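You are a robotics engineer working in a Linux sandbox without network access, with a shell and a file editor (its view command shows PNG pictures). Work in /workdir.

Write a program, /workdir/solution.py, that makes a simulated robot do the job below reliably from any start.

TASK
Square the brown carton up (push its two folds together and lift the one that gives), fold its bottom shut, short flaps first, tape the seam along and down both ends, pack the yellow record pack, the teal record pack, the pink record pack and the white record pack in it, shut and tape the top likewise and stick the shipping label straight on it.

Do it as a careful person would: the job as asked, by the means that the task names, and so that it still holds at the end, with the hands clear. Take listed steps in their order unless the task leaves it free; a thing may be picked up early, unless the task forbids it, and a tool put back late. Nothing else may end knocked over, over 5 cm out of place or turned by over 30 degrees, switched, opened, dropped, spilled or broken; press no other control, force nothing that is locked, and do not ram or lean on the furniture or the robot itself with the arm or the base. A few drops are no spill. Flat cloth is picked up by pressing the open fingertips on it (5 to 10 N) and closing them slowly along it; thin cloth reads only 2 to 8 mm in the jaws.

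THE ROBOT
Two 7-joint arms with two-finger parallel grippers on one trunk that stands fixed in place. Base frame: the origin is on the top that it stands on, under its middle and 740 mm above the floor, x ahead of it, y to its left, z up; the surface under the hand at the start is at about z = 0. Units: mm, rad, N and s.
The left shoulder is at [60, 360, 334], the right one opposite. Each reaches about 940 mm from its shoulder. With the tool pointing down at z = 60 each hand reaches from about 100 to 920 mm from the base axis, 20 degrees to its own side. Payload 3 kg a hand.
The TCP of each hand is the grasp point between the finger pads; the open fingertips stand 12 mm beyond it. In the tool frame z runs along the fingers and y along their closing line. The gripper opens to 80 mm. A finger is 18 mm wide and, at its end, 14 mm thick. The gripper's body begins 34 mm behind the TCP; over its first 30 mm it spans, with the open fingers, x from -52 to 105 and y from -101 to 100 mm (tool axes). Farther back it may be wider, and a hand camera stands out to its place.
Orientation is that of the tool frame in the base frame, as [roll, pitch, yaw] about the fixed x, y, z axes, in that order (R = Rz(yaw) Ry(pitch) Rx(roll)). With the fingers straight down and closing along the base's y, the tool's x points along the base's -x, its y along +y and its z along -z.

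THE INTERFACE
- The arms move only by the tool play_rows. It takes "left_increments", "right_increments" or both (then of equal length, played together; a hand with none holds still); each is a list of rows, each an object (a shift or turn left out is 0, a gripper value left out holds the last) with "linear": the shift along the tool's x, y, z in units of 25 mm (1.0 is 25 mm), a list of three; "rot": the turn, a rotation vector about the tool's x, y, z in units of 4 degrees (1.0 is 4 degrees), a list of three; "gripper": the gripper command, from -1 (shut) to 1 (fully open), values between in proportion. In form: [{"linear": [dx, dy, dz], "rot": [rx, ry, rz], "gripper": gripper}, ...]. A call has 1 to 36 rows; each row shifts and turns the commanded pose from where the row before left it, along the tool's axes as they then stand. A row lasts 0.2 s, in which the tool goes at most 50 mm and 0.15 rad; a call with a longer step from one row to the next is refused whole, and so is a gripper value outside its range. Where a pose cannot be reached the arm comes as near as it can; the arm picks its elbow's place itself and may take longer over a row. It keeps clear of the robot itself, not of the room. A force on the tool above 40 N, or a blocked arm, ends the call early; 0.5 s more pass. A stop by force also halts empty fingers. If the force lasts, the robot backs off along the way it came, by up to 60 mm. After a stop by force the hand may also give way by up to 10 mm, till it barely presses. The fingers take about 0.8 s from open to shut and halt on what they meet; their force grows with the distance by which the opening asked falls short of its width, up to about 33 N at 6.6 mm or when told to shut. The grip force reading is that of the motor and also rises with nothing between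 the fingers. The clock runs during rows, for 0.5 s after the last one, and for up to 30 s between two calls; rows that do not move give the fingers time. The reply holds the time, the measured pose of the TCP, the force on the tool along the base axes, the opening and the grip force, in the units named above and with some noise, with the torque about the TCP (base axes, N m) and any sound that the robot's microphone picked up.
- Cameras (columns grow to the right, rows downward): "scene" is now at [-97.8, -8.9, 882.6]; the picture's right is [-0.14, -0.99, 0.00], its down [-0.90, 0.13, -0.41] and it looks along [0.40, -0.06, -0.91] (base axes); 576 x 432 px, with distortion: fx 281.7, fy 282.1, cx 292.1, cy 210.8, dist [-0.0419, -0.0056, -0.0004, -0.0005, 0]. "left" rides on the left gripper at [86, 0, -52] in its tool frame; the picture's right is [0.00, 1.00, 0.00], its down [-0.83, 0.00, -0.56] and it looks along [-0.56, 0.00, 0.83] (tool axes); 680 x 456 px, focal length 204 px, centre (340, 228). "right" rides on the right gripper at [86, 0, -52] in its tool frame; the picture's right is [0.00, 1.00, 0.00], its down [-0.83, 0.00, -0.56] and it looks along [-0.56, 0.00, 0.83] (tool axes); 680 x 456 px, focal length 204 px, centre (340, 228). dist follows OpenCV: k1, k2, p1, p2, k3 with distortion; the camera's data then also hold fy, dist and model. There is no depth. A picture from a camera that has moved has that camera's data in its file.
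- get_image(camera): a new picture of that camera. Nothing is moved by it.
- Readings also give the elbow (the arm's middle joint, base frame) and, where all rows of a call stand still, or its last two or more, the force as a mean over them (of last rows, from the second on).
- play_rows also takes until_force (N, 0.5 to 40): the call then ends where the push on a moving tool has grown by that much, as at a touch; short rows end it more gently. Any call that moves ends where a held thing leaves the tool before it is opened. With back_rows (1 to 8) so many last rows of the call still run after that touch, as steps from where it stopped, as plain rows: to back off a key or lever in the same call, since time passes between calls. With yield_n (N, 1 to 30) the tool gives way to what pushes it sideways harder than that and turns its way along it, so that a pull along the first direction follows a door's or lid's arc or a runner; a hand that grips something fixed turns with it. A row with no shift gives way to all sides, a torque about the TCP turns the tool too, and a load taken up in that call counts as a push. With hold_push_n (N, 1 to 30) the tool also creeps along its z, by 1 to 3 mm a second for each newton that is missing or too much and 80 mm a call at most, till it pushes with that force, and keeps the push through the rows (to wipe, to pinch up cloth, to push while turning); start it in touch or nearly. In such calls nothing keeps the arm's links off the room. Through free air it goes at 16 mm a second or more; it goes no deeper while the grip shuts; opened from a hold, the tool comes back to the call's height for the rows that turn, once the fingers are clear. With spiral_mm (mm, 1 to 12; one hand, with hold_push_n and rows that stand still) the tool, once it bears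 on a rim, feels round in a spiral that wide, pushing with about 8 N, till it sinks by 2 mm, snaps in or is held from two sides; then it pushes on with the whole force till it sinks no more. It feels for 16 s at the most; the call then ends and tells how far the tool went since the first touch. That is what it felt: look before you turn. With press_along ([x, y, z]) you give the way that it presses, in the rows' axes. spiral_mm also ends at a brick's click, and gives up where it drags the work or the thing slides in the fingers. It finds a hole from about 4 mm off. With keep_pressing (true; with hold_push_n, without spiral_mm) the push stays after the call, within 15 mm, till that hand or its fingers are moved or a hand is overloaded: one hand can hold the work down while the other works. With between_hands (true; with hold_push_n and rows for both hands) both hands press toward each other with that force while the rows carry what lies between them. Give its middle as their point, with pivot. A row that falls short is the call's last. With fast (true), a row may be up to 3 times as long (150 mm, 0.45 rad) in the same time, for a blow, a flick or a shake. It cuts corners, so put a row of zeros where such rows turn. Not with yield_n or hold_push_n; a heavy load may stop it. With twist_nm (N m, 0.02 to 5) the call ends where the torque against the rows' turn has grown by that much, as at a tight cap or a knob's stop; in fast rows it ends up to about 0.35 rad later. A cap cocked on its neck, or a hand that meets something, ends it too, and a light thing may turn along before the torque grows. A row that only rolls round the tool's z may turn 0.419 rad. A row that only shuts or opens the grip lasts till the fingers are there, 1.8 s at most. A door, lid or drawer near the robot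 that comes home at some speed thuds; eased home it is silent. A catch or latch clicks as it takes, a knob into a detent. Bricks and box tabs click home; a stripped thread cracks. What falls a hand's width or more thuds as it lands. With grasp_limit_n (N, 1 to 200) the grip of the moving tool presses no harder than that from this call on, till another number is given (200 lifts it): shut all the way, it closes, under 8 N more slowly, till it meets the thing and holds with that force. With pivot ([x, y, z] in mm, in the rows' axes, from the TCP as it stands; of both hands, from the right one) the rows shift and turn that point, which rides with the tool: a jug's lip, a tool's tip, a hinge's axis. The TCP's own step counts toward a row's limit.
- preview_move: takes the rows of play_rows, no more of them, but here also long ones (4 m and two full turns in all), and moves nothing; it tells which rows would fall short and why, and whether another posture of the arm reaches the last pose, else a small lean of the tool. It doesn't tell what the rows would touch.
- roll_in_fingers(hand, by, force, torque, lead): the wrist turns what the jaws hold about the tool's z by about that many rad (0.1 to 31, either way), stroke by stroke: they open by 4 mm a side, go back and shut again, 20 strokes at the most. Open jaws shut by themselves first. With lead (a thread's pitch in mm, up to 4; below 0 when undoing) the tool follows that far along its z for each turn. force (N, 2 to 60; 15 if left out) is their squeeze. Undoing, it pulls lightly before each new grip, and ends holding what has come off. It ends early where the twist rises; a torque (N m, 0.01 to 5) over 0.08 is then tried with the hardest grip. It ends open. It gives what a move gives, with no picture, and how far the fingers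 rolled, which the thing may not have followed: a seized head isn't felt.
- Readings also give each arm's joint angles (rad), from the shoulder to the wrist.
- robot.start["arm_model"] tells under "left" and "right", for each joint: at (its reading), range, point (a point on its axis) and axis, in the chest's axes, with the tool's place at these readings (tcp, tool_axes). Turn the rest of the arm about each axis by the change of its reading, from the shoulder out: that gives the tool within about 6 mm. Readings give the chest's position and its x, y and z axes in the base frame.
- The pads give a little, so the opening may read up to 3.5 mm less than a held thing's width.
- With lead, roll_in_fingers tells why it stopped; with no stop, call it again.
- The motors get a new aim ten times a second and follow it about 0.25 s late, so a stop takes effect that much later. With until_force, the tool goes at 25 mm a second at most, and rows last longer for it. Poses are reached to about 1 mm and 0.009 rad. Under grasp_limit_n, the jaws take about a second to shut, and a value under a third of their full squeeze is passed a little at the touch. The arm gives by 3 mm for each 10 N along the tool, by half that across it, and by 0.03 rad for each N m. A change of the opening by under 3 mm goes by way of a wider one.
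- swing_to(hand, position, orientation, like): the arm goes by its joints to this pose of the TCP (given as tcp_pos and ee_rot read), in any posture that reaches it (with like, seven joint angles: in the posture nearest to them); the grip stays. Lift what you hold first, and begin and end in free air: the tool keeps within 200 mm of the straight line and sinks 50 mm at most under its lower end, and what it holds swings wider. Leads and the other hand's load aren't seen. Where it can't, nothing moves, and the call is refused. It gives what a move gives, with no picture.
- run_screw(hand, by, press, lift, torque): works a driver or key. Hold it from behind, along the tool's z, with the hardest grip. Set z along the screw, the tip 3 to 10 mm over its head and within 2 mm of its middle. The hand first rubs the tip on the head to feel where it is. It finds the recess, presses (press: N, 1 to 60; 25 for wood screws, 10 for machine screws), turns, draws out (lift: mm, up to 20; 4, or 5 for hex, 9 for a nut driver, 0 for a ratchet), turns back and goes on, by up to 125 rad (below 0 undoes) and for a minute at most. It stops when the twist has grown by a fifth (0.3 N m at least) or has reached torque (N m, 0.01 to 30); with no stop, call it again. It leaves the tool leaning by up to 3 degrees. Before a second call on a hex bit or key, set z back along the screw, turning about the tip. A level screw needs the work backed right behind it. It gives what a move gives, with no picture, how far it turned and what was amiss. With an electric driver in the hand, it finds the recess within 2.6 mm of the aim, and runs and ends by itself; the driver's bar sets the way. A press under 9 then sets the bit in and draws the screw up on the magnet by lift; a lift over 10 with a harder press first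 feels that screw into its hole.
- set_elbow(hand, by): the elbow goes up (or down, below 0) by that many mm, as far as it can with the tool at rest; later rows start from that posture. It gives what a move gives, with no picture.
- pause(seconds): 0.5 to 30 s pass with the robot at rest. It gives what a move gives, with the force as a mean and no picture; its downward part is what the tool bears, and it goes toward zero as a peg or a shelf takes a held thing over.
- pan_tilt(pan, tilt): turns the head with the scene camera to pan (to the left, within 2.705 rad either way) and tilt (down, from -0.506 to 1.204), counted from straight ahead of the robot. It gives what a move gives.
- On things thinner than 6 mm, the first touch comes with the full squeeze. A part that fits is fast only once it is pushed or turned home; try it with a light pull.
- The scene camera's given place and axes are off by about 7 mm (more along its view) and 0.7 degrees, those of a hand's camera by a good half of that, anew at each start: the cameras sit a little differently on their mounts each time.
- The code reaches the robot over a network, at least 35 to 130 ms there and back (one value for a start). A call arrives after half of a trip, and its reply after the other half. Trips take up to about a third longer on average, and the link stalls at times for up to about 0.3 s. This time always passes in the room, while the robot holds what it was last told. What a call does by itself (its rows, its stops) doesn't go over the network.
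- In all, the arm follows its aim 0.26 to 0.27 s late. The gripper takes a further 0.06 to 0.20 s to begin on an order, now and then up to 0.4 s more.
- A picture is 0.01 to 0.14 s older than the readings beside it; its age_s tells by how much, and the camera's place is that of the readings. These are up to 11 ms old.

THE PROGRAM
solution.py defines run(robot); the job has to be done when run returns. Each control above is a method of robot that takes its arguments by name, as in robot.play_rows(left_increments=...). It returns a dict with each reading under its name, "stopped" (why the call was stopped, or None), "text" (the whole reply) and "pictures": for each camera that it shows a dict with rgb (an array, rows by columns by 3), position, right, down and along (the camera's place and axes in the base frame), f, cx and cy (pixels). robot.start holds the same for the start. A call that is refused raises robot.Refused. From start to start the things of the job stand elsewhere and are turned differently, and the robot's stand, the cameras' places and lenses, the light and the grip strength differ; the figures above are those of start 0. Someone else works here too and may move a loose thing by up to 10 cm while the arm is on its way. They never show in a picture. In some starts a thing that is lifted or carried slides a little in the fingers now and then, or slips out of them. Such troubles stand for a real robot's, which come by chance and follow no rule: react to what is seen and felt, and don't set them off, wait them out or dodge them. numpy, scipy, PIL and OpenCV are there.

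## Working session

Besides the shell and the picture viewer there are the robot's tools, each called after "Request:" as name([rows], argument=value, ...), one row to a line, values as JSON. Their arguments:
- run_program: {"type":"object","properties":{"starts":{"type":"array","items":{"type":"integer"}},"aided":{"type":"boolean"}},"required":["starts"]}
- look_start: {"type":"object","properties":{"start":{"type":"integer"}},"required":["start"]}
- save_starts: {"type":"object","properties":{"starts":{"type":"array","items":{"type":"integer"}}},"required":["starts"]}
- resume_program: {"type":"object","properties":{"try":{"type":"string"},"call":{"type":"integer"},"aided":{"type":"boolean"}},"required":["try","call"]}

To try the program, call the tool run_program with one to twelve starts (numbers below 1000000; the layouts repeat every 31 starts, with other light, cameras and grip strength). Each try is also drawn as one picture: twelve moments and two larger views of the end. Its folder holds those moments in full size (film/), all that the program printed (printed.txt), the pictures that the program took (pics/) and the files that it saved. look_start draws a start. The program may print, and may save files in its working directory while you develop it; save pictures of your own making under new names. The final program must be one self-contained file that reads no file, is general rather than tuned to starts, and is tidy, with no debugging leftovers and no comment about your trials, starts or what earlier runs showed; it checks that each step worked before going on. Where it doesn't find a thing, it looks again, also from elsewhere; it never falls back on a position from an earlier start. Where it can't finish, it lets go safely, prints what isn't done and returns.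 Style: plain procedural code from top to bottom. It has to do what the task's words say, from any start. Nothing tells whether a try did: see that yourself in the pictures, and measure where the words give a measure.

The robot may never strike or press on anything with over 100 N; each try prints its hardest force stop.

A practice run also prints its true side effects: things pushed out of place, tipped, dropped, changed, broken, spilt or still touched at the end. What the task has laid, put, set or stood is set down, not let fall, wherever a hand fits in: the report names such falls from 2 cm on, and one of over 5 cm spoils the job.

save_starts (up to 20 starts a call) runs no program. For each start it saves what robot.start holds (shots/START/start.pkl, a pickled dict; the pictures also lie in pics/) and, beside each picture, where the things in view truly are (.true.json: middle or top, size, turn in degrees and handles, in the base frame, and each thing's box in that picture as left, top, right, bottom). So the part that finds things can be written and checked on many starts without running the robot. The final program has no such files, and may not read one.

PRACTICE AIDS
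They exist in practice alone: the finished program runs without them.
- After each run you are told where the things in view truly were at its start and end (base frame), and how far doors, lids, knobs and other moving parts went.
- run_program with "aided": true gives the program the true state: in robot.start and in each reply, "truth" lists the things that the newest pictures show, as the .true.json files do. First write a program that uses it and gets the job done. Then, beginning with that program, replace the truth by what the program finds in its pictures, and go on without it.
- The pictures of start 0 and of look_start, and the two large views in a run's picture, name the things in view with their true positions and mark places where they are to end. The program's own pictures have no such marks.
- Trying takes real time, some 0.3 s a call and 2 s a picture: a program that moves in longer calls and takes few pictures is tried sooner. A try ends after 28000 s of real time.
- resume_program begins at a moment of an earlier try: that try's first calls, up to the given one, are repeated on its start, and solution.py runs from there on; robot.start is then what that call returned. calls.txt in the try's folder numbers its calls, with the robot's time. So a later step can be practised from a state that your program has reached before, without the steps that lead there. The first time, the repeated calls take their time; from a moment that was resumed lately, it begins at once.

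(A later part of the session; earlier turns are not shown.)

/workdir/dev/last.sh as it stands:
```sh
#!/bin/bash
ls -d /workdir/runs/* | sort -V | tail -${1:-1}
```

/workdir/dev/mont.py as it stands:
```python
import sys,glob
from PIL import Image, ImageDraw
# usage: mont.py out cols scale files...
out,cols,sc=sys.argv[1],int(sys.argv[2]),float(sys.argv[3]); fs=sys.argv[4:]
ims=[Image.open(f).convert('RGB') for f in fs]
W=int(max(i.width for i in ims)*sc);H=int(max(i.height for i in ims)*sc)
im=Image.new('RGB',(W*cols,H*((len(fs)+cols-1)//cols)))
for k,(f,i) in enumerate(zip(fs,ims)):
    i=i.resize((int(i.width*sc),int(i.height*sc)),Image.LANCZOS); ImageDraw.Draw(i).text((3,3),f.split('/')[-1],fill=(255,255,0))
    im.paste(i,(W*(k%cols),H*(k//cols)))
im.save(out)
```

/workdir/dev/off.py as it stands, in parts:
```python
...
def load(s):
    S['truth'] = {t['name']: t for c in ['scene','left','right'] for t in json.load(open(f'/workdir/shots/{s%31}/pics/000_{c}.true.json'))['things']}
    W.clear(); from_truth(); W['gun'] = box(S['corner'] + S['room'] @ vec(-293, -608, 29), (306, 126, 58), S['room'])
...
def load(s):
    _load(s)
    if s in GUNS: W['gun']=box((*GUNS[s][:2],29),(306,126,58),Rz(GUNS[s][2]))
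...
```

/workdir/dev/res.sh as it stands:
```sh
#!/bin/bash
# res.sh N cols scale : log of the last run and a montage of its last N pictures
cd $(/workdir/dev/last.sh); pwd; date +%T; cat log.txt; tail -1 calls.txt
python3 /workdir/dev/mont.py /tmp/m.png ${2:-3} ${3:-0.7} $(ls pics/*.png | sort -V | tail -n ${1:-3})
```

Request:
run_program(starts=[12,13,14,15,16,17,18,19], aided=true)

```text
start 12: the program ran to its end; ended at 16 s after 14 calls; force stops 0; side effects: none; picture: runs/062_start12/film.png
truly, at the start (base frame, mm): yellow record pack middle [82.0, 162.0, 92.0], turned -92.0 degrees; brown carton inside top [121.0, -83.0, 94.0], turned -92.0 degrees; teal record pack middle [182.0, 184.0, 92.0], turned -88.0 degrees; pink record pack middle [289.0, 162.0, 92.0], turned -101.0 degrees; white record pack middle [401.0, 169.0, 92.0], turned -82.0 degrees; shipping label middle [290.0, -450.0, 75.0], turned -84.0 degrees; leaflet middle [522.0, -262.0, 133.0], turned -91.0 degrees; label feeder middle [316.0, -447.0, 38.0], turned -84.0 degrees; brown carton back top flap middle [360.0, -273.0, 12.0], turned to 0.0 degrees (shut 90.0, open 0.0)
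truly, at the end (base frame, mm): brown carton middle [218.0, -87.0, 2.0], turned -92.0 degrees; yellow record pack middle [82.0, 162.0, 92.0], turned -92.0 degrees; brown carton inside top [121.0, -83.0, 94.0], turned -92.0 degrees; teal record pack middle [182.0, 184.0, 92.0], turned -88.0 degrees; pink record pack middle [289.0, 162.0, 92.0], turned -101.0 degrees; white record pack middle [401.0, 169.0, 92.0], turned -82.0 degrees; shipping label middle [290.0, -450.0, 75.0], turned -84.0 degrees; brown carton left top flap middle [364.0, -78.0, 9.0], turned to 0.0 degrees (shut 90.0, open 0.0); brown carton front top flap middle [367.0, -93.0, 2.0], turned to 0.0 degrees (shut 90.0, open 0.0); brown carton left wall middle [219.0, -72.0, 9.0], turned to 2.0 degrees (shut 90.0, open 0.0)
truly, parts that move: brown carton back top flap turns from 90 (shut) to 0 (open) degrees: 0 at the start, 0 to 0 on the way, 0 at the end; brown carton back wall turns from 90 (shut) to 0 (open) degrees: 178 at the start, 178 to 178 on the way, 178 at the end; brown carton right wall turns from 90 (shut) to 0 (open) degrees: 2 at the start, 2 to 2 on the way, 2 at the end; brown carton back bottom flap turns from 90 (shut) to 0 (open) degrees: 0 at the start, 0 to 0 on the way, 0 at the end; brown carton front top flap turns from 90 (shut) to 0 (open) degrees: 0 at the start, 0 to 0 on the way, 0 at the end; brown carton left wall turns from 90 (shut) to 0 (open) degrees: 2 at the start, 2 to 2 on the way, 2 at the end; brown carton left top flap turns from 90 (shut) to 0 (open) degrees: 0 at the start, 0 to 0 on the way, 0 at the end; brown carton left bottom flap turns from 90 (shut) to 0 (open) degrees: 0 at the start, 0 to 0 on the way, 0 at the end

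start 13: the program ran to its end; ended at 13 s after 13 calls; force stops 0; side effects: none; picture: runs/062_start13/film.png
truly, at the start (base frame, mm): yellow record pack middle [126.0, 170.0, 92.0], turned -70.0 degrees; brown carton inside top [116.0, -23.0, 94.0], turned -105.0 degrees; teal record pack middle [216.0, 235.0, 92.0], turned -102.0 degrees; pink record pack middle [312.0, 220.0, 92.0], turned -95.0 degrees; white record pack middle [404.0, 241.0, 92.0], turned -80.0 degrees; shipping label middle [415.0, -424.0, 75.0], turned -106.0 degrees; leaflet middle [548.0, -107.0, 133.0], turned -90.0 degrees; brown carton left top flap middle [354.0, -71.0, 9.0], turned to 0.0 degrees (shut 90.0, open 0.0); brown carton front top flap middle [354.0, -86.0, 2.0], turned to 0.0 degrees (shut 90.0, open 0.0); brown carton back top flap middle [307.0, -260.0, 12.0], turned to 0.0 degrees (shut 90.0, open 0.0); label feeder middle [440.0, -431.0, 38.0], turned -106.0 degrees
truly, at the end (base frame, mm): brown carton middle [210.0, -48.0, 2.0], turned -105.0 degrees; yellow record pack middle [126.0, 170.0, 92.0], turned -70.0 degrees; brown carton inside top [116.0, -23.0, 94.0], turned -105.0 degrees; teal record pack middle [216.0, 235.0, 92.0], turned -102.0 degrees; pink record pack middle [312.0, 220.0, 92.0], turned -95.0 degrees; white record pack middle [404.0, 241.0, 92.0], turned -80.0 degrees; shipping label middle [415.0, -424.0, 75.0], turned -106.0 degrees; brown carton left top flap middle [354.0, -71.0, 9.0], turned to 0.0 degrees (shut 90.0, open 0.0); leaflet middle [548.0, -107.0, 133.0], turned -90.0 degrees; brown carton left wall middle [214.0, -34.0, 9.0], turned to 2.0 degrees (shut 90.0, open 0.0); brown carton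 front top flap middle [354.0, -86.0, 2.0], turned to 0.0 degrees (shut 90.0, open 0.0)
truly, parts that move: brown carton left top flap turns from 90 (shut) to 0 (open) degrees: 0 at the start, 0 to 0 on the way, 0 at the end; brown carton front top flap turns from 90 (shut) to 0 (open) degrees: 0 at the start, 0 to 0 on the way, 0 at the end; brown carton back top flap turns from 90 (shut) to 0 (open) degrees: 0 at the start, 0 to 0 on the way, 0 at the end; brown carton right top flap turns from 90 (shut) to 0 (open) degrees: -0 at the start, -0 to -0 on the way, -0 at the end; brown carton left wall turns from 90 (shut) to 0 (open) degrees: 2 at the start, 2 to 2 on the way, 2 at the end; brown carton back wall turns from 90 (shut) to 0 (open) degrees: 178 at the start, 178 to 178 on the way, 178 at the end; brown carton right wall turns from 90 (shut) to 0 (open) degrees: 2 at the start, 2 to 2 on the way, 2 at the end

start 14: the program ran to its end; ended at 16 s after 14 calls; force stops 0; side effects: none; picture: runs/062_start14/film.png
truly, at the start (base frame, mm): yellow record pack middle [107.0, 128.0, 92.0], turned -63.0 degrees; brown carton inside top [108.0, -85.0, 94.0], turned -101.0 degrees; teal record pack middle [213.0, 179.0, 92.0], turned -95.0 degrees; pink record pack middle [305.0, 201.0, 92.0], turned -86.0 degrees; white record pack middle [423.0, 179.0, 92.0], turned -83.0 degrees; shipping label middle [359.0, -489.0, 75.0], turned -81.0 degrees; leaflet middle [542.0, -182.0, 133.0], turned -91.0 degrees; brown carton left top flap middle [349.0, -117.0, 9.0], turned to 0.0 degrees (shut 90.0, open 0.0); brown carton front top flap middle [350.0, -133.0, 2.0], turned to 0.0 degrees (shut 90.0, open 0.0); brown carton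 back top flap middle [315.0, -309.0, 12.0], turned to 0.0 degrees (shut 90.0, open 0.0)
truly, at the end (base frame, mm): brown carton middle [203.0, -104.0, 2.0], turned -101.0 degrees; yellow record pack middle [107.0, 128.0, 92.0], turned -63.0 degrees; brown carton inside top [108.0, -85.0, 94.0], turned -101.0 degrees; teal record pack middle [213.0, 179.0, 92.0], turned -95.0 degrees; pink record pack middle [305.0, 201.0, 92.0], turned -86.0 degrees; white record pack middle [423.0, 179.0, 92.0], turned -83.0 degrees; shipping label middle [359.0, -489.0, 75.0], turned -81.0 degrees; brown carton left top flap middle [349.0, -117.0, 9.0], turned to 0.0 degrees (shut 90.0, open 0.0); brown carton front top flap middle [350.0, -133.0, 2.0], turned to 0.0 degrees (shut 90.0, open 0.0); leaflet middle [542.0, -182.0, 133.0], turned -91.0 degrees; brown carton left wall middle [206.0, -89.0, 9.0], turned to 2.0 degrees (shut 90.0, open 0.0)
truly, parts that move: brown carton left top flap turns from 90 (shut) to 0 (open) degrees: 0 at the start, 0 to 0 on the way, 0 at the end; brown carton front top flap turns from 90 (shut) to 0 (open) degrees: 0 at the start, 0 to 0 on the way, 0 at the end; brown carton back top flap turns from 90 (shut) to 0 (open) degrees: 0 at the start, 0 to 0 on the way, 0 at the end; brown carton right top flap turns from 90 (shut) to 0 (open) degrees: -0 at the start, -0 to -0 on the way, -0 at the end; brown carton left wall turns from 90 (shut) to 0 (open) degrees: 2 at the start, 2 to 2 on the way, 2 at the end; brown carton back wall turns from 90 (shut) to 0 (open) degrees: 178 at the start, 178 to 178 on the way, 178 at the end; brown carton right wall turns from 90 (shut) to 0 (open) degrees: 2 at the start, 2 to 2 on the way, 2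 at the end

start 15: the program ran to its end; ended at 15 s after 14 calls; force stops 0; side effects: none; picture: runs/062_start15/film.png
truly, at the start (base frame, mm): yellow record pack middle [124.0, 167.0, 92.0], turned -89.0 degrees; brown carton inside top [70.0, -128.0, 94.0], turned -89.0 degrees; teal record pack middle [227.0, 192.0, 92.0], turned -101.0 degrees; pink record pack middle [302.0, 196.0, 92.0], turned -93.0 degrees; white record pack middle [418.0, 179.0, 92.0], turned -106.0 degrees; shipping label middle [372.0, -507.0, 75.0], turned -75.0 degrees; leaflet middle [543.0, -181.0, 133.0], turned -91.0 degrees; label feeder middle [397.0, -500.0, 38.0], turned -75.0 degrees; brown carton back top flap middle [319.0, -303.0, 12.0], turned to 0.0 degrees (shut 90.0, open 0.0); brown carton front top flap middle [316.0, -123.0, 2.0], turned to 0.0 degrees (shut 90.0, open 0.0); brown carton left top flap middle [311.0, -108.0, 9.0], turned to 0.0 degrees (shut 90.0, open 0.0)
truly, at the end (base frame, mm): yellow record pack middle [124.0, 167.0, 92.0], turned -89.0 degrees; brown carton inside top [70.0, -128.0, 94.0], turned -89.0 degrees; teal record pack middle [227.0, 192.0, 92.0], turned -101.0 degrees; pink record pack middle [302.0, 196.0, 92.0], turned -93.0 degrees; white record pack middle [418.0, 179.0, 92.0], turned -106.0 degrees; shipping label middle [372.0, -507.0, 75.0], turned -75.0 degrees; brown carton left top flap middle [311.0, -108.0, 9.0], turned to 0.0 degrees (shut 90.0, open 0.0); brown carton front top flap middle [316.0, -123.0, 2.0], turned to 0.0 degrees (shut 90.0, open 0.0); leaflet middle [543.0, -181.0, 133.0], turned -91.0 degrees
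truly, parts that move: brown carton back top flap turns from 90 (shut) to 0 (open) degrees: 0 at the start, 0 to 0 on the way, 0 at the end; brown carton front top flap turns from 90 (shut) to 0 (open) degrees: 0 at the start, 0 to 0 on the way, 0 at the end; brown carton left top flap turns from 90 (shut) to 0 (open) degrees: 0 at the start, 0 to 0 on the way, 0 at the end; brown carton right top flap turns from 90 (shut) to 0 (open) degrees: -0 at the start, -0 to -0 on the way, -0 at the end; brown carton left wall turns from 90 (shut) to 0 (open) degrees: 2 at the start, 2 to 2 on the way, 2 at the end; brown carton back wall turns from 90 (shut) to 0 (open) degrees: 178 at the start, 178 to 178 on the way, 178 at the end; brown carton right wall turns from 90 (shut) to 0 (open) degrees: 2 at the start, 2 to 2 on the way, 2 at the end

start 16: the program ran to its end; ended at 13 s after 12 calls; force stops 0; side effects: none; picture: runs/062_start16/film.png
truly, at the start (base frame, mm): yellow record pack middle [118.0, 153.0, 92.0], turned -67.0 degrees; brown carton inside top [88.0, -73.0, 94.0], turned -91.0 degrees; teal record pack middle [233.0, 209.0, 92.0], turned -88.0 degrees; pink record pack middle [312.0, 190.0, 92.0], turned -84.0 degrees; white record pack middle [403.0, 191.0, 92.0], turned -107.0 degrees; shipping label middle [259.0, -462.0, 75.0], turned -68.0 degrees; leaflet middle [538.0, -216.0, 133.0], turned -88.0 degrees; brown carton back top flap middle [330.0, -257.0, 12.0], turned to 0.0 degrees (shut 90.0, open 0.0); brown carton front top flap middle [334.0, -77.0, 2.0], turned to 0.0 degrees (shut 90.0, open 0.0); brown carton left top flap middle [330.0, -62.0, 9.0], turned to 0.0 degrees (shut 90.0, open 0.0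); label feeder middle [283.0, -452.0, 38.0], turned -68.0 degrees; brown carton back wall middle [182.0, -254.0, 12.0], turned to 178.0 degrees (shut 90.0, open 0.0)
truly, at the end (base frame, mm): yellow record pack middle [118.0, 153.0, 92.0], turned -67.0 degrees; brown carton inside top [88.0, -73.0, 94.0], turned -91.0 degrees; teal record pack middle [233.0, 209.0, 92.0], turned -88.0 degrees; pink record pack middle [312.0, 190.0, 92.0], turned -84.0 degrees; white record pack middle [403.0, 191.0, 92.0], turned -107.0 degrees; shipping label middle [259.0, -462.0, 75.0], turned -68.0 degrees; brown carton left top flap middle [330.0, -62.0, 9.0], turned to 0.0 degrees (shut 90.0, open 0.0); brown carton front top flap middle [334.0, -77.0, 2.0], turned to 0.0 degrees (shut 90.0, open 0.0); brown carton left wall middle [185.0, -59.0, 9.0], turned to 2.0 degrees (shut 90.0, open 0.0)
truly, parts that move: brown carton back top flap turns from 90 (shut) to 0 (open) degrees: 0 at the start, 0 to 0 on the way, 0 at the end; brown carton front top flap turns from 90 (shut) to 0 (open) degrees: 0 at the start, 0 to 0 on the way, 0 at the end; brown carton left top flap turns from 90 (shut) to 0 (open) degrees: 0 at the start, 0 to 0 on the way, 0 at the end; brown carton back wall turns from 90 (shut) to 0 (open) degrees: 178 at the start, 178 to 178 on the way, 178 at the end; brown carton right top flap turns from 90 (shut) to 0 (open) degrees: -0 at the start, -0 to -0 on the way, -0 at the end; brown carton left wall turns from 90 (shut) to 0 (open) degrees: 2 at the start, 2 to 2 on the way, 2 at the end; brown carton right wall turns from 90 (shut) to 0 (open) degrees: 2 at the start, 2 to 2 on the way, 2 at the end

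start 17: the program ran to its end; ended at 17 s after 14 calls; force stops 0; side effects: none; picture: runs/062_start17/film.png
truly, at the start (base frame, mm): yellow record pack middle [132.0, 170.0, 92.0], turned -100.0 degrees; brown carton inside top [94.0, -104.0, 94.0], turned -79.0 degrees; teal record pack middle [248.0, 198.0, 92.0], turned -90.0 degrees; pink record pack middle [311.0, 177.0, 92.0], turned -97.0 degrees; white record pack middle [415.0, 134.0, 92.0], turned -121.0 degrees; shipping label middle [373.0, -508.0, 75.0], turned -90.0 degrees; leaflet middle [535.0, -206.0, 133.0], turned -93.0 degrees; brown carton back top flap middle [370.0, -234.0, 12.0], turned to -0.1 degrees (shut 90.0, open 0.0); label feeder middle [399.0, -508.0, 38.0], turned -90.0 degrees; brown carton left top flap middle [329.0, -43.0, 9.0], turned to 0.0 degrees (shut 90.0, open 0.0)
truly, at the end (base frame, mm): brown carton middle [190.0, -86.0, 2.0], turned -79.0 degrees; yellow record pack middle [132.0, 170.0, 92.0], turned -100.0 degrees; brown carton inside top [94.0, -104.0, 94.0], turned -79.0 degrees; teal record pack middle [248.0, 198.0, 92.0], turned -90.0 degrees; pink record pack middle [311.0, 177.0, 92.0], turned -97.0 degrees; white record pack middle [415.0, 134.0, 92.0], turned -121.0 degrees; shipping label middle [373.0, -508.0, 75.0], turned -90.0 degrees; brown carton left top flap middle [329.0, -43.0, 9.0], turned to 0.0 degrees (shut 90.0, open 0.0); brown carton front top flap middle [336.0, -57.0, 2.0], turned to 0.0 degrees (shut 90.0, open 0.0); brown carton left wall middle [187.0, -71.0, 9.0], turned to 2.0 degrees (shut 90.0, open 0.0); leaflet middle [535.0, -206.0, 133.0], turned -93.0 degrees; brown carton back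 top flap middle [370.0, -234.0, 12.0], turned to -0.1 degrees (shut 90.0, open 0.0)
truly, parts that move: brown carton back top flap turns from 90 (shut) to 0 (open) degrees: -0.1 at the start, -0.1 to -0.1 on the way, -0.1 at the end; brown carton left top flap turns from 90 (shut) to 0 (open) degrees: 0 at the start, 0 to 0 on the way, 0 at the end; brown carton right top flap turns from 90 (shut) to 0 (open) degrees: -0 at the start, -0 to -0 on the way, -0 at the end; brown carton front top flap turns from 90 (shut) to 0 (open) degrees: 0 at the start, 0 to 0 on the way, 0 at the end; brown carton back wall turns from 90 (shut) to 0 (open) degrees: 178 at the start, 178 to 178 on the way, 178 at the end; brown carton right wall turns from 90 (shut) to 0 (open) degrees: 2 at the start, 2 to 2 on the way, 2 at the end; brown carton left wall turns from 90 (shut) to 0 (open) degrees: 2 at the start, 2 to 2 on the way, 2 at the end; brown carton back bottom flap turns from 90 (shut) to 0 (open) degrees: 0 at the start, 0 to 0 on the way, 0 at the end

start 18: the program ran to its end; ended at 19 s after 18 calls; force stops 0; side effects: none; picture: runs/062_start18/film.png
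truly, at the start (base frame, mm): yellow record pack middle [97.0, 125.0, 92.0], turned -77.0 degrees; brown carton inside top [133.0, -103.0, 94.0], turned -110.0 degrees; teal record pack middle [217.0, 153.0, 92.0], turned -112.0 degrees; pink record pack middle [307.0, 151.0, 92.0], turned -94.0 degrees; white record pack middle [423.0, 157.0, 92.0], turned -84.0 degrees; shipping label middle [362.0, -468.0, 75.0], turned -93.0 degrees; leaflet middle [539.0, -162.0, 133.0], turned -90.0 degrees; brown carton left top flap middle [366.0, -170.0, 9.0], turned to 0.0 degrees (shut 90.0, open 0.0); brown carton front top flap middle [365.0, -186.0, 2.0], turned to 0.0 degrees (shut 90.0, open 0.0); brown carton back top flap middle [305.0, -355.0, 12.0], turned to 0.0 degrees (shut 90.0, open 0.0); label feeder middle [388.0, -470.0, 38.0], turned -93.0 degrees; brown carton left wall middle [230.0, -122.0, 9.0], turned to 2.0 degrees (shut 90.0, open 0.0)
truly, at the end (base frame, mm): brown carton middle [225.0, -136.0, 2.0], turned -110.0 degrees; yellow record pack middle [97.0, 125.0, 92.0], turned -77.0 degrees; brown carton inside top [133.0, -103.0, 94.0], turned -110.0 degrees; teal record pack middle [217.0, 153.0, 92.0], turned -112.0 degrees; pink record pack middle [307.0, 151.0, 92.0], turned -94.0 degrees; white record pack middle [423.0, 157.0, 92.0], turned -84.0 degrees; shipping label middle [362.0, -468.0, 75.0], turned -93.0 degrees; leaflet middle [539.0, -162.0, 133.0], turned -90.0 degrees; brown carton left top flap middle [366.0, -170.0, 9.0], turned to 0.0 degrees (shut 90.0, open 0.0); brown carton left wall middle [230.0, -122.0, 9.0], turned to 2.0 degrees (shut 90.0, open 0.0); brown carton front top flap middle [365.0, -186.0, 2.0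], turned to 0.0 degrees (shut 90.0, open 0.0)
truly, parts that move: brown carton left top flap turns from 90 (shut) to 0 (open) degrees: 0 at the start, 0 to 0 on the way, 0 at the end; brown carton front top flap turns from 90 (shut) to 0 (open) degrees: 0 at the start, 0 to 0 on the way, 0 at the end; brown carton back top flap turns from 90 (shut) to 0 (open) degrees: 0 at the start, 0 to 0 on the way, 0 at the end; brown carton left wall turns from 90 (shut) to 0 (open) degrees: 2 at the start, 2 to 2 on the way, 2 at the end; brown carton right top flap turns from 90 (shut) to 0 (open) degrees: -0 at the start, -0 to -0 on the way, -0 at the end; brown carton back wall turns from 90 (shut) to 0 (open) degrees: 178 at the start, 178 to 178 on the way, 178 at the end; brown carton right wall turns from 90 (shut) to 0 (open) degrees: 2 at the start, 2 to 2 on the way, 2 at the end; brown carton left bottom flap turns from 90 (shut) to 0 (open) degrees: 0 at the start, 0 to 0 on the way, 0 at the end

start 19: the program ran to its end; ended at 17 s after 14 calls; force stops 0; side effects: none; picture: runs/062_start19/film.png
truly, at the start (base frame, mm): yellow record pack middle [141.0, 177.0, 92.0], turned -109.0 degrees; brown carton inside top [104.0, -69.0, 94.0], turned -93.0 degrees; teal record pack middle [241.0, 152.0, 92.0], turned -94.0 degrees; pink record pack middle [315.0, 176.0, 92.0], turned -87.0 degrees; white record pack middle [408.0, 140.0, 92.0], turned -79.0 degrees; shipping label middle [363.0, -510.0, 75.0], turned -93.0 degrees; leaflet middle [526.0, -206.0, 133.0], turned -93.0 degrees; brown carton back top flap middle [340.0, -261.0, 12.0], turned to 0.0 degrees (shut 90.0, open 0.0); brown carton left top flap middle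 [347.0, -66.0, 9.0], turned to 0.0 degrees (shut 90.0, open 0.0); brown carton front top flap middle [350.0, -82.0, 2.0], turned to 0.0 degrees (shut 90.0, open 0.0)
truly, at the end (base frame, mm): brown carton middle [201.0, -74.0, 2.0], turned -93.0 degrees; yellow record pack middle [141.0, 177.0, 92.0], turned -109.0 degrees; brown carton inside top [104.0, -69.0, 94.0], turned -93.0 degrees; teal record pack middle [241.0, 152.0, 92.0], turned -94.0 degrees; pink record pack middle [315.0, 176.0, 92.0], turned -87.0 degrees; white record pack middle [408.0, 140.0, 92.0], turned -79.0 degrees; shipping label middle [363.0, -510.0, 75.0], turned -93.0 degrees; brown carton left top flap middle [347.0, -66.0, 9.0], turned to 0.0 degrees (shut 90.0, open 0.0); brown carton front top flap middle [350.0, -82.0, 2.0], turned to 0.0 degrees (shut 90.0, open 0.0); brown carton left wall middle [202.0, -59.0, 9.0], turned to 2.0 degrees (shut 90.0, open 0.0); leaflet middle [526.0, -206.0, 133.0], turned -93.0 degrees
truly, parts that move: brown carton back top flap turns from 90 (shut) to 0 (open) degrees: 0 at the start, 0 to 0 on the way, 0 at the end; brown carton left top flap turns from 90 (shut) to 0 (open) degrees: 0 at the start, 0 to 0 on the way, 0 at the end; brown carton front top flap turns from 90 (shut) to 0 (open) degrees: 0 at the start, 0 to 0 on the way, 0 at the end; brown carton right top flap turns from 90 (shut) to 0 (open) degrees: -0 at the start, -0 to -0 on the way, -0 at the end; brown carton right wall turns from 90 (shut) to 0 (open) degrees: 2 at the start, 2 to 2 on the way, 2 at the end; brown carton back wall turns from 90 (shut) to 0 (open) degrees: 178 at the start, 178 to 178 on the way, 178 at the end; brown carton back bottom flap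 turns from 90 (shut) to 0 (open) degrees: 0 at the start, 0 to 0 on the way, 0 at the end; brown carton left wall turns from 90 (shut) to 0 (open) degrees: 2 at the start, 2 to 2 on the way, 2 at the end
```

```bash
cd /workdir/dev; ./res.sh 6 3 0.9
```

```text
/workdir/runs/062_start19
16:29:12
   choose right cost 0.06 hand 18 wall lim 0.91 env 83 own 282 in -48 -0.3 0.0 -0.2 2.1 -0.4 1.7 -0.5 -> -0.3 0.0 -0.2 2.1 -0.4 1.7 -0.5
   swing missed [-0.33, 0.05, -0.23, 2.12, -0.37, 1.73, -0.5] [0.2, -0.0, -0.2, 0.01, 0.0, -0.0, -0.0]
   choose right cost 0.06 hand 58 wall lim 0.78 env 146 own 249 in 21 0.2 -0.2 0.2 2.3 0.3 1.7 0.3 -> 0.2 -0.2 0.2 2.3 0.3 1.7 0.3
   choose right cost 0.07 hand 111 pink lim 1.12 env 187 own 362 in 98 0.3 0.3 0.7 1.9 -0.3 1.0 -0.6 -> 0.3 0.3 0.7 1.9 -0.3 1.0 -0.6
14 16.6 s get_image
```

View /tmp/m.png

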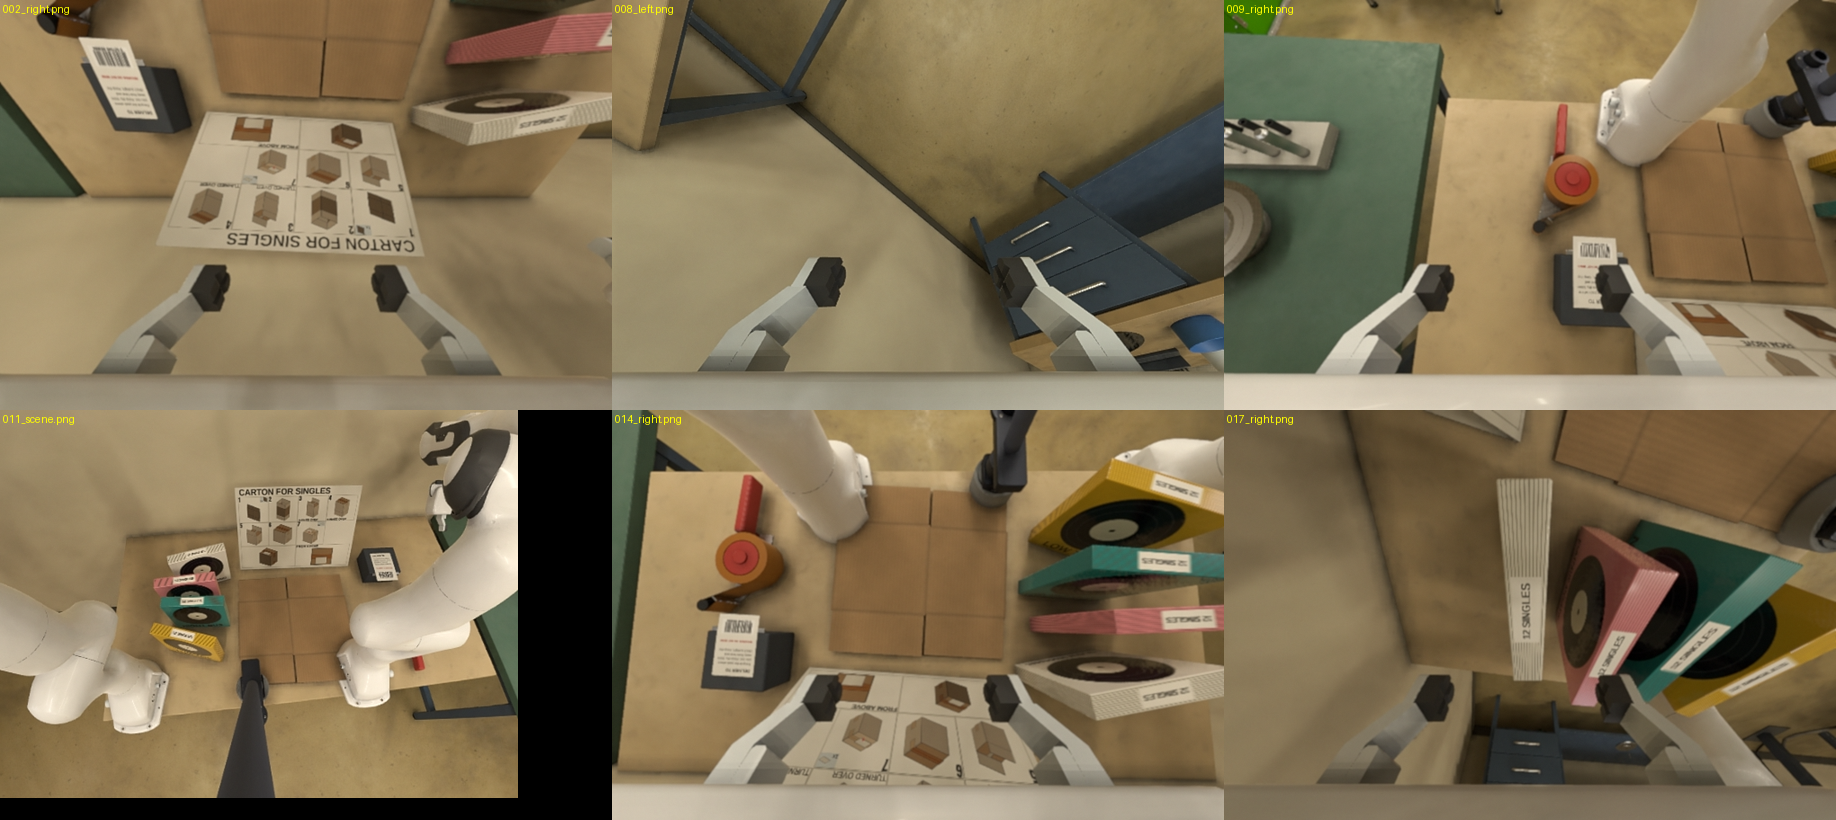

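```bash
cd /workdir/runs; grep -v choose 034_start25/log.txt | sed -n '/touch/,$p' | cut -c1-150 | head -70; python3 - <<'EOF'
import pickle,glob
for s in range(12,20):
    r=pickle.load(open(sorted(glob.glob(f'062_start{s}/rec*'))[-1],'rb')); t=r['known']['red tape gun']; print(f"{s}:({t['centre'][0]:.0f},{t['centre'][1]:.0f},{t['yaw']:.0f})",end=',')
print(r['pic'].keys())
EOF
```

```text
#22 touch t=119 carton [214 -90   2] y-90 t0 bT=0 bw=178 fB=0 fT=0 lB=0 lT=0 lw=2
    l [294 -71 27] e[-0.3 -0.7 -0. ] F[-0.8 0.3 1.3] w80
#23 press t=120 carton [214 -90   2] y-90 t0 bT=0 bw=178 fB=0 fT=0 lB=0 lT=0 lw=2
    l [294 -71 26] e[-0.1 -0.6 2.6] F[-1.9 0.4 7.6] w80
#24 drag t=122 carton [212 -51   2] y-86 t0 bT=0 bw=178 fB=0 fT=0 lB=0 lT=0 lw=2
    l [294 -24 26] e[0.2 -1.3 2.5] F[-0.2 -3.2 7.9] w80
#25 drag t=123 carton [222  89   2] y-83 t0 bB=0 bT=-1 bw=178 fB=0 fT=0 lB=0 lT=0 lw=2
    l [305 120 26] e[1.7 -1.8 2.1] F[0.1 -3.8 8. ] w80
#26 drag t=125 carton [232 236   2] y-85 t0 bB=0 bT=-1 bw=178 fB=0 fT=0 lB=0 lT=0 lw=2
    l [314 265 26] e[1.7 -0.7 2.1] F[-0.6 -3.9 9.1] w80
#27 drag t=127 carton [238 369   2] y-76 t0 bB=0 bT=-1 bw=178 fB=0 fT=0 lB=0 lT=0 lw=2
    l [321 411 26] e[-0.2 1. 2.7] F[0.8 -2.7 5.7] w80
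#28 drag t=130 carton [352 378   2] y-83 t0 bB=0 bT=-1 bw=178 fB=0 fT=0 lB=0 lT=0 lw=2
    l [427 411 25] e[0.5 1.2 0.8] F[-1.7 -0.1 1.7] w80
(array([339., 481.,   0.]), array([ 0.1, -1. ,  0. ]), array([ 1. ,  0.1, -0. ])) (array([355., 495.,   0.]), array([-0., -1., -0.]))
   route 4 3
#38 down t=146 carton [352 378   2] y-83 t0 bB=0 bT=-1 bw=178 fB=0 fT=0 lB=0 lT=0 lw=2
    l [357 504 13] e[0.5 0.8 -0.5] F[-0.1 -0. 0. ] w0 r [408 77 19] e[-1.2 0.3 0.4] F[-0.2 0. -0.2] w0
#39 touch t=149 carton [353 377   2] y-83 t0 bB=0 bT=-1 bw=178 fB=0 fT=0 lB=0 lT=0 lw=2
    l [358 494 12] e[0.5 0. -0.9] F[-0.3 0.4 0.5] w0 r [408 85 19] e[0.3 -0. -0.1] F[0. -1. -0.4] w0
{'left': array([-0. ,  0. ,  0.9]), 'right': array([ 0. , -0. ,  0.1])}
#40 push t=151 carton [353 377   2] y-83 t0 bB=0 bT=-1 bw=178 fB=0 fT=0 lB=0 lT=0 lw=2
    l [359 494 12] e[0.4 6.4 -1.5] F[-2.4 17.2 -0.4] w0 r [408 86 18] e[1.4 -6.6 -1.1] F[1.9 -17.1 0.2] w0
[array([360.2, 483. ,   2.6]), array([407. ,  96.7,   8.4])]
#41 (np.float64(0.0), np.float64(10.0), np.float64(7.0)) t=154 carton [353 377   8] y-83 t4 bB=0 bT=-1 bw=178 fB=0 fT=0 lB=0 lT=0 lw=2
    l [358 495 11] e[0.2 6.4 -1.2] F[-2. 18.7 -2.4] w0 r [408 87 43] e[1.6 -7.9 -1.4] F[2.1 -19. 0.9] w0
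#43 (np.float64(6.428571428571429), np.float64(15.571428571428571), np.float64(4.84)) t=157 carton [353 379  30] y-83 t3 bB=0 bT=-1 bw=178 fB=0 fT=0 l
    l [358 498 35] e[0.1 7.8 -0.3] F[-2.8 20.4 -1.7] w0 r [409 88 59] e[2.4 -8.3 -1.3] F[2.7 -20.4 0.8] w0
#44 (np.float64(20.340425531914892), np.float64(24.659574468085108), np.float64(2.3181818181818183)) t=159 carton [354 371  39] y-83 t20 bB=0 bT=-1 bw
    l [360 484 83] e[0.8 2.5 0.3] F[-0.8 7.2 -0.6] w0 r [406 98 84] e[0.6 -3.6 -0.8] F[0.6 -7.3 -0.5] w0
#45 (np.float64(41.40425531914894), np.float64(48.59574468085106), np.float64(1.5)) t=162 carton [356 352  71] y-83 t41 bB=0 bT=-1 bw=90 fB=0 fT=0 lB=
    l [365 446 144] e[1.2 1.8 -1.1] F[-0.7 5.2 0.7] w0 r [401 142 142] e[0.2 -1.7 0.4] F[0. -4.3 0.3] w0
#47 (np.float64(62.0), np.float64(72.0), np.float64(-2.0)) t=165 carton [359 323  94] y-82 t62 bB=0 bT=-1 bw=46 fB=0 fT=0 lB=0 lT=0 lw=134 rB=0
    l [370 389 190] e[0.1 -0.1 -1.4] F[-0.2 2.1 -0.5] w0 r [393 202 176] e[-0.5 -1. -0.4] F[0.6 -2.4 -0.8] w0
#49 (28, 66, 0) t=169 carton [354 364  51] y-83 t28 bB=0 bT=-1 bw=86 fB=0 fT=0 lB=0 lT=0 lw=94 rB=0
    l [361 473 103] e[0.6 -0.3 -1.6] F[0.1 1.4 -0.9] w0 r [394 189 175] e[-0.9 -0.5 0.9] F[0.2 -1.1 0.4] w0
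#50 (7, 78, 0) t=172 carton [353 375   2] y-83 t0 bB=0 bT=-1 bw=102 fB=0 fT=0 lB=0 lT=0 lw=78 rB=0
    l [358 496 33] e[0.8 -0.2 -1. ] F[-0.1 0.3 -0.4] w0 r [389 227 191] e[-1. -0.5 1.1] F[0.1 -0.2 -0. ] w0
#52 off t=174 carton [353 375   2] y-83 t0 bB=0 bT=-1 bw=104 fT=0 lB=0 lT=0 lw=76 rB=0 rw=76
    l [357 508 26] e[1.1 -0.1 -0.1] F[-0.2 0.3 -0.4] w0 r [391 212 195] e[-0.8 -0.7 0.7] F[-0.4 -0.2 0. ] w0
#53 away t=175 carton [353 375   2] y-83 t0 bB=0 bT=-1 bw=104 fT=0 lB=0 lT=0 lw=76 rB=0 rw=76
    l [346 577 86] e[-1.4 -0.4 0.4] F[-0.2 0.1 -0.4] w80 r [398 153 216] e[-1.2 0.4 0.9] F[-0.5 0.7 0.2] w79
   route 3 2
   route 3 2
#61 near t=186 carton [353 375   2] y-83 t0 bB=0 bT=-1 bw=104 fB=0 fT=0 lB=0 lT=0 lw=76 rB=0 rT=0 rw=76
    l [338 486 94] e[-0.9 0.3 -0.1] F[-0.1 0.9 0.1] w80 r [373 221 95] e[0.6 0.8 1.4] F[0.1 0. -0.9] w79
#62 touch t=188 carton [353 375   2] y-83 t0 bB=0 bT=-1 bw=104 fB=0 fT=0 lB=0 lT=0 lw=76 rB=0 rT=0 rw=76
    l [340 484 95] e[-0.1 0. 0.7] F[0.3 -0.1 0.2] w80 r [372 223 95] e[0.5 0.1 1.3] F[-1.3 -0.1 1.1] w79
116.59615384615381
#63 pinch t=189 carton [353 374   2] y-83 t0 bB=0 bT=-1 bw=102 fB=0 fT=0 lB=0 lT=0 lw=78 rB=0 rT=0 rw=78
    l [339 483 94] e[-0.7 1.9 0.5] F[-0.8 3.3 1.2] w80 r [372 226 95] e[0.6 0.2 0.6] F[1.3 -1.9 0.9] w80
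#64 moved t=192 carton [369 183   2] y-89 t0 bB=0 bT=-1 bw=100 fB=0 fT=0 lB=0 lT=0 lw=80 rB=0 rT=0 rw=80
    l [370 293 107] e[-0.1 -0.6 1.3] F[-0.1 0.5 0.3] w80 r [370 37 107] e[-0.4 0.3 0.6] F[-0.3 -1.6 -0.4] w79
#65 rolled t=196 carton [369 197   2] y-88 t0 bB=0 bT=-1 bw=105 fB=0 fT=0 lB=0 lT=0 lw=75 rB=0 rT=0 rw=75
    l [370 293 209] e[0.2 -0.5 -0.4] F[0.2 0.2 -0.4] w80 q 0.21 0.18 -0.65 2.69 1.18 1.79 1.03 r [374 35 216] e[3.8 -1.2 7.5] F[5. -7.7 28.2] w77 q -0
  #66 STOP stopped in row 3 (right hand): the force on the tool passed its limit at 48 N (the readings are from after the stop); the commanded pose is
#66 stop t=197 carton [369 201   2] y-88 t0 bB=0 bT=-1 bw=106 fB=0 fT=0 lB=0 lT=0 lw=74 rB=0 rT=0 rw=74
    l [370 293 206] e[0. 0. 0.] F[-0.5 -0.9 0.6] w80 q 0.21 0.19 -0.65 2.69 1.18 1.80 1.02 r [374 35 216] e[0. 0. 0.] F[1.2 -1.3 6.4] w76 q -0.43 0.33
ABORT stop
12:(204,-643,-2),13:(226,-593,0),14:(145,-534,9),15:(138,-606,-20),16:(251,-610,1),17:(150,-646,-8),18:(153,-514,-2),19:(149,-540,-6),dict_keys(['position', 'right', 'down', 'along', 'f', 'cx', 'cy', 'age_s', 'rgb'])
```

```bash
cd /workdir/runs; grep -v choose 044_start25/log.txt | cut -c1-150 | head -40; grep -v choose 046_start25/log.txt | cut -c1-130 | head -50
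```

```text
   pair cost 0.19 (0.05 0.04) gap 22 [ 0.5 -0.8 -0.5  2.7  0.4  1.4 -0.4] [ 0.3 -0.7  0.1  2.7  0.8  1.4 -0.5]
   route 3 2
   route 3 2
#112 ready t=216 bw=92 lw=88 rw=88
    l [298 188 363] e[-0.3 0.2 1.8] F[-0.6 -0.3 -0.3] w0 r [300 -87 360] e[0.3 0.2 -0.3] F[0. -0.5 0. ] w0
  #113 moved brown carton [217  61 194] -95.0
#113 short t=223 lB=95 rB=92
    l [301 113 309] e[2.2 1.5 2.5] F[2. 1.2 5. ] w0 r [300 -13 311] e[0.7 -1.2 4.1] F[-2.4 -1.4 10.5] w0
#114 leave t=226 lB=52 rB=51
    l [299 187 407] e[0.5 0.9 1.4] F[0.1 -0.2 0.7] w0 r [300 -86 406] e[0.2 -0.3 0.9] F[0.5 0.2 1.3] w0
#116 over t=230 
    l [244 55 364] e[1.7 -0.2 0.2] F[0.1 0.2 -0.5] w80 r [438 -50 381] e[0.3 -0.9 1. ] F[0.5 0. -0.2] w0
#117 hold t=233 lB=90 rB=90
    l [245 55 309] e[1.9 -0.2 2.2] F[-1.1 0.6 5.7] w80
#118 far t=240 bB=90
    r [332 -41 312] e[0.1 0.1 2.2] F[-0.2 0.3 6.7] w0
#119 spring t=243 bB=50
    r [368 -44 371] e[0.6 -0.1 0.5] F[-0.2 -0.5 -0.2] w0
#120 out t=246 bB=46 lB=86 rB=88
    l [182 12 422] e[0.7 -0.3 0.7] F[0.4 0.1 0.3] w80 r [430 -36 282] e[1.6 1.8 -0.7] F[0.2 -0.1 0.1] w0
#122 behind t=248 
    l [186 15 380] e[1.7 -0.1 -0.5] F[-0.6 0.6 0. ] w80 r [407 -38 282] e[0.6 0.7 -0.5] F[-0.5 0.7 0.2] w0
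#123 near t=256 bB=44 bT=2 fB=90 lB=90 rB=90
    l [268 6 312] e[0.7 -0.6 6.7] F[-5.2 3.7 17.8] w80
#124 turn t=259 fB=48 fT=2 lB=88 rB=88
    l [251 57 410] e[0.4 -0.4 -1.5] F[0.6 -0.3 -0.3] w80 r [422 -41 343] e[0.2 -0. 0.4] F[-0.2 0.5 -1. ] w0
#126 again t=265 bB=90 lB=90 rB=90
    r [327 -50 312] e[2.1 -0.1 3.2] F[0.2 0.5 9.1] w0
  #127 moved brown carton [221  71 194] -101.0
#127 both t=269 fB=90
    l [306 64 313] e[0.3 -0.1 3.7] F[-1.7 0.7 11.5] w80
#128 away t=271 
    r [347 -125 382] e[1.1 -1. -1.3] F[0.4 -0.2 0.5] w0
[311.5  53.  297. ] -100.52078431387436
   route 2 2
#135 gun t=281 
    r [115 -614 37] e[-0.5 -0.6 0.6] F[0. -0.3 0.6] w22 q 0.30 -0.86 -2.06 2.61 2.46 -0.29 -1.17
   stroke 1.4567574864724966 51.994517945182395 [-1.3  1.   2.2  2.  -0.1  1.9 -1.9]
   route 4 5
#142 lead t=300 gun [346 246 383] y77 t90
  #151 {'heard': 'rip, rip, rip, rip, rip'}
#152 (110, 7, 47) t=330 bB=90 fB=90 rB=90 rw=89 gun [ 278 -123  442] y80 t90
    r [277 -166 458] e[-0.9 -0.4 2.1] F[-0.6 -2.5 1.2] w22
      roller 111.68466375813563 8.279878225680363 [-150.  -20.  -30.]
#153 (119, 5, 47) t=332 gun [ 276 -131  438] y79 t90
    r [276 -174 454] e[-0.3 0.2 0.6] F[0. 0.1 -4. ] w22
      roller 118.940145997877 5.566578211475985 [-270.   40.  -30.]
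#154 (123, -2, 47) t=334 gun [ 276 -136  433] y79 t90
    r [275 -179 449] e[-0.4 -0.9 1.9] F[0.3 0. -4.1] w22
      roller 124.02042303677716 -0.13342178852394682 [-250.  -20.   30.]
#155 (122, -10, 47) t=336 gun [ 276 -134  424] y79 t90
    r [276 -177 440] e[0.3 -0.4 1.2] F[0. -0.6 -4.2] w22
      roller 122.69077433466268 -9.053894368770102 [-330.   60.  -20.]
  #156 {'heard': 'rip'}
#156 (117, -12, 47) t=337 gun [ 276 -130  421] y79 t90
    r [276 -173 438] e[-0.8 -1. 1.6] F[-0.9 -4.5 -3.5] w22
      roller 121.77080070514822 -13.014425748385861 [-960.  150.  -50.]
  #157 {'heard': 'rip'}
#157 (117, -35, 47) t=339 gun [ 276 -130  398] y80 t90
    r [276 -173 415] e[-0.5 -0.8 1.4] F[-0.8 -4.3 -4.1] w22
      roller 121.35198710754706 -36.089498752134546 [-910.  130.  -40.]
  #158 {'heard': 'rip'}
#158 (117, -62, 47) t=342 gun [ 276 -130  371] y79 t90
    r [276 -173 388] e[-0.5 -0.7 1.7] F[-0.8 -4.8 -3.9] w22
      roller 121.0286328087563 -62.63969672500161 [-900.  160.  -10.]
  #161 {'heard': 'snap'}
#161 (117, -62, 42) t=344 gun [ 279 -119  377] y79 t90
    r [279 -160 397] e[-0.2 -1.5 1.6] F[-1.2 -4.9 -3.3] w22
      roller 121.6356860203454 -62.30895465123024 [-880.  160.  -60.]
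#162 (117, -62, 38) t=346 gun [ 282 -111  381] y80 t90
    r [282 -150 405] e[1. -2.7 2.6] F[-1.2 -10.6 1.3] w22
      roller 122.16281273102953 -60.83334213158449 [-940.   40.  -40.]
#163 (117, -62, 34) t=348 fT=2 gun [ 283 -102  385] y80 t90
    r [284 -140 412] e[0.8 -3.4 4.3] F[-0.6 -15.1 5.5] w22
      roller 124.42747411004306 -59.49311823691369 [-1200.    70.    50.]
#164 (117, -62, 30) t=350 gun [285 -94 389] y80 t90
    r [286 -129 418] e[0.8 -4.5 5.6] F[-1.7 -18.2 11.6] w22
      roller 125.68953191403828 -57.86238746523958 [-1140.   180.   110.]
#167 (135, -62, 30) t=352 gun [ 282 -105  386] y79 t90
    r [283 -142 414] e[0.4 0.3 1.4] F[-0.1 -0.3 -3.9] w22
      roller 134.81204690374636 -60.660502717743384 [-210.   20.    0.]
```

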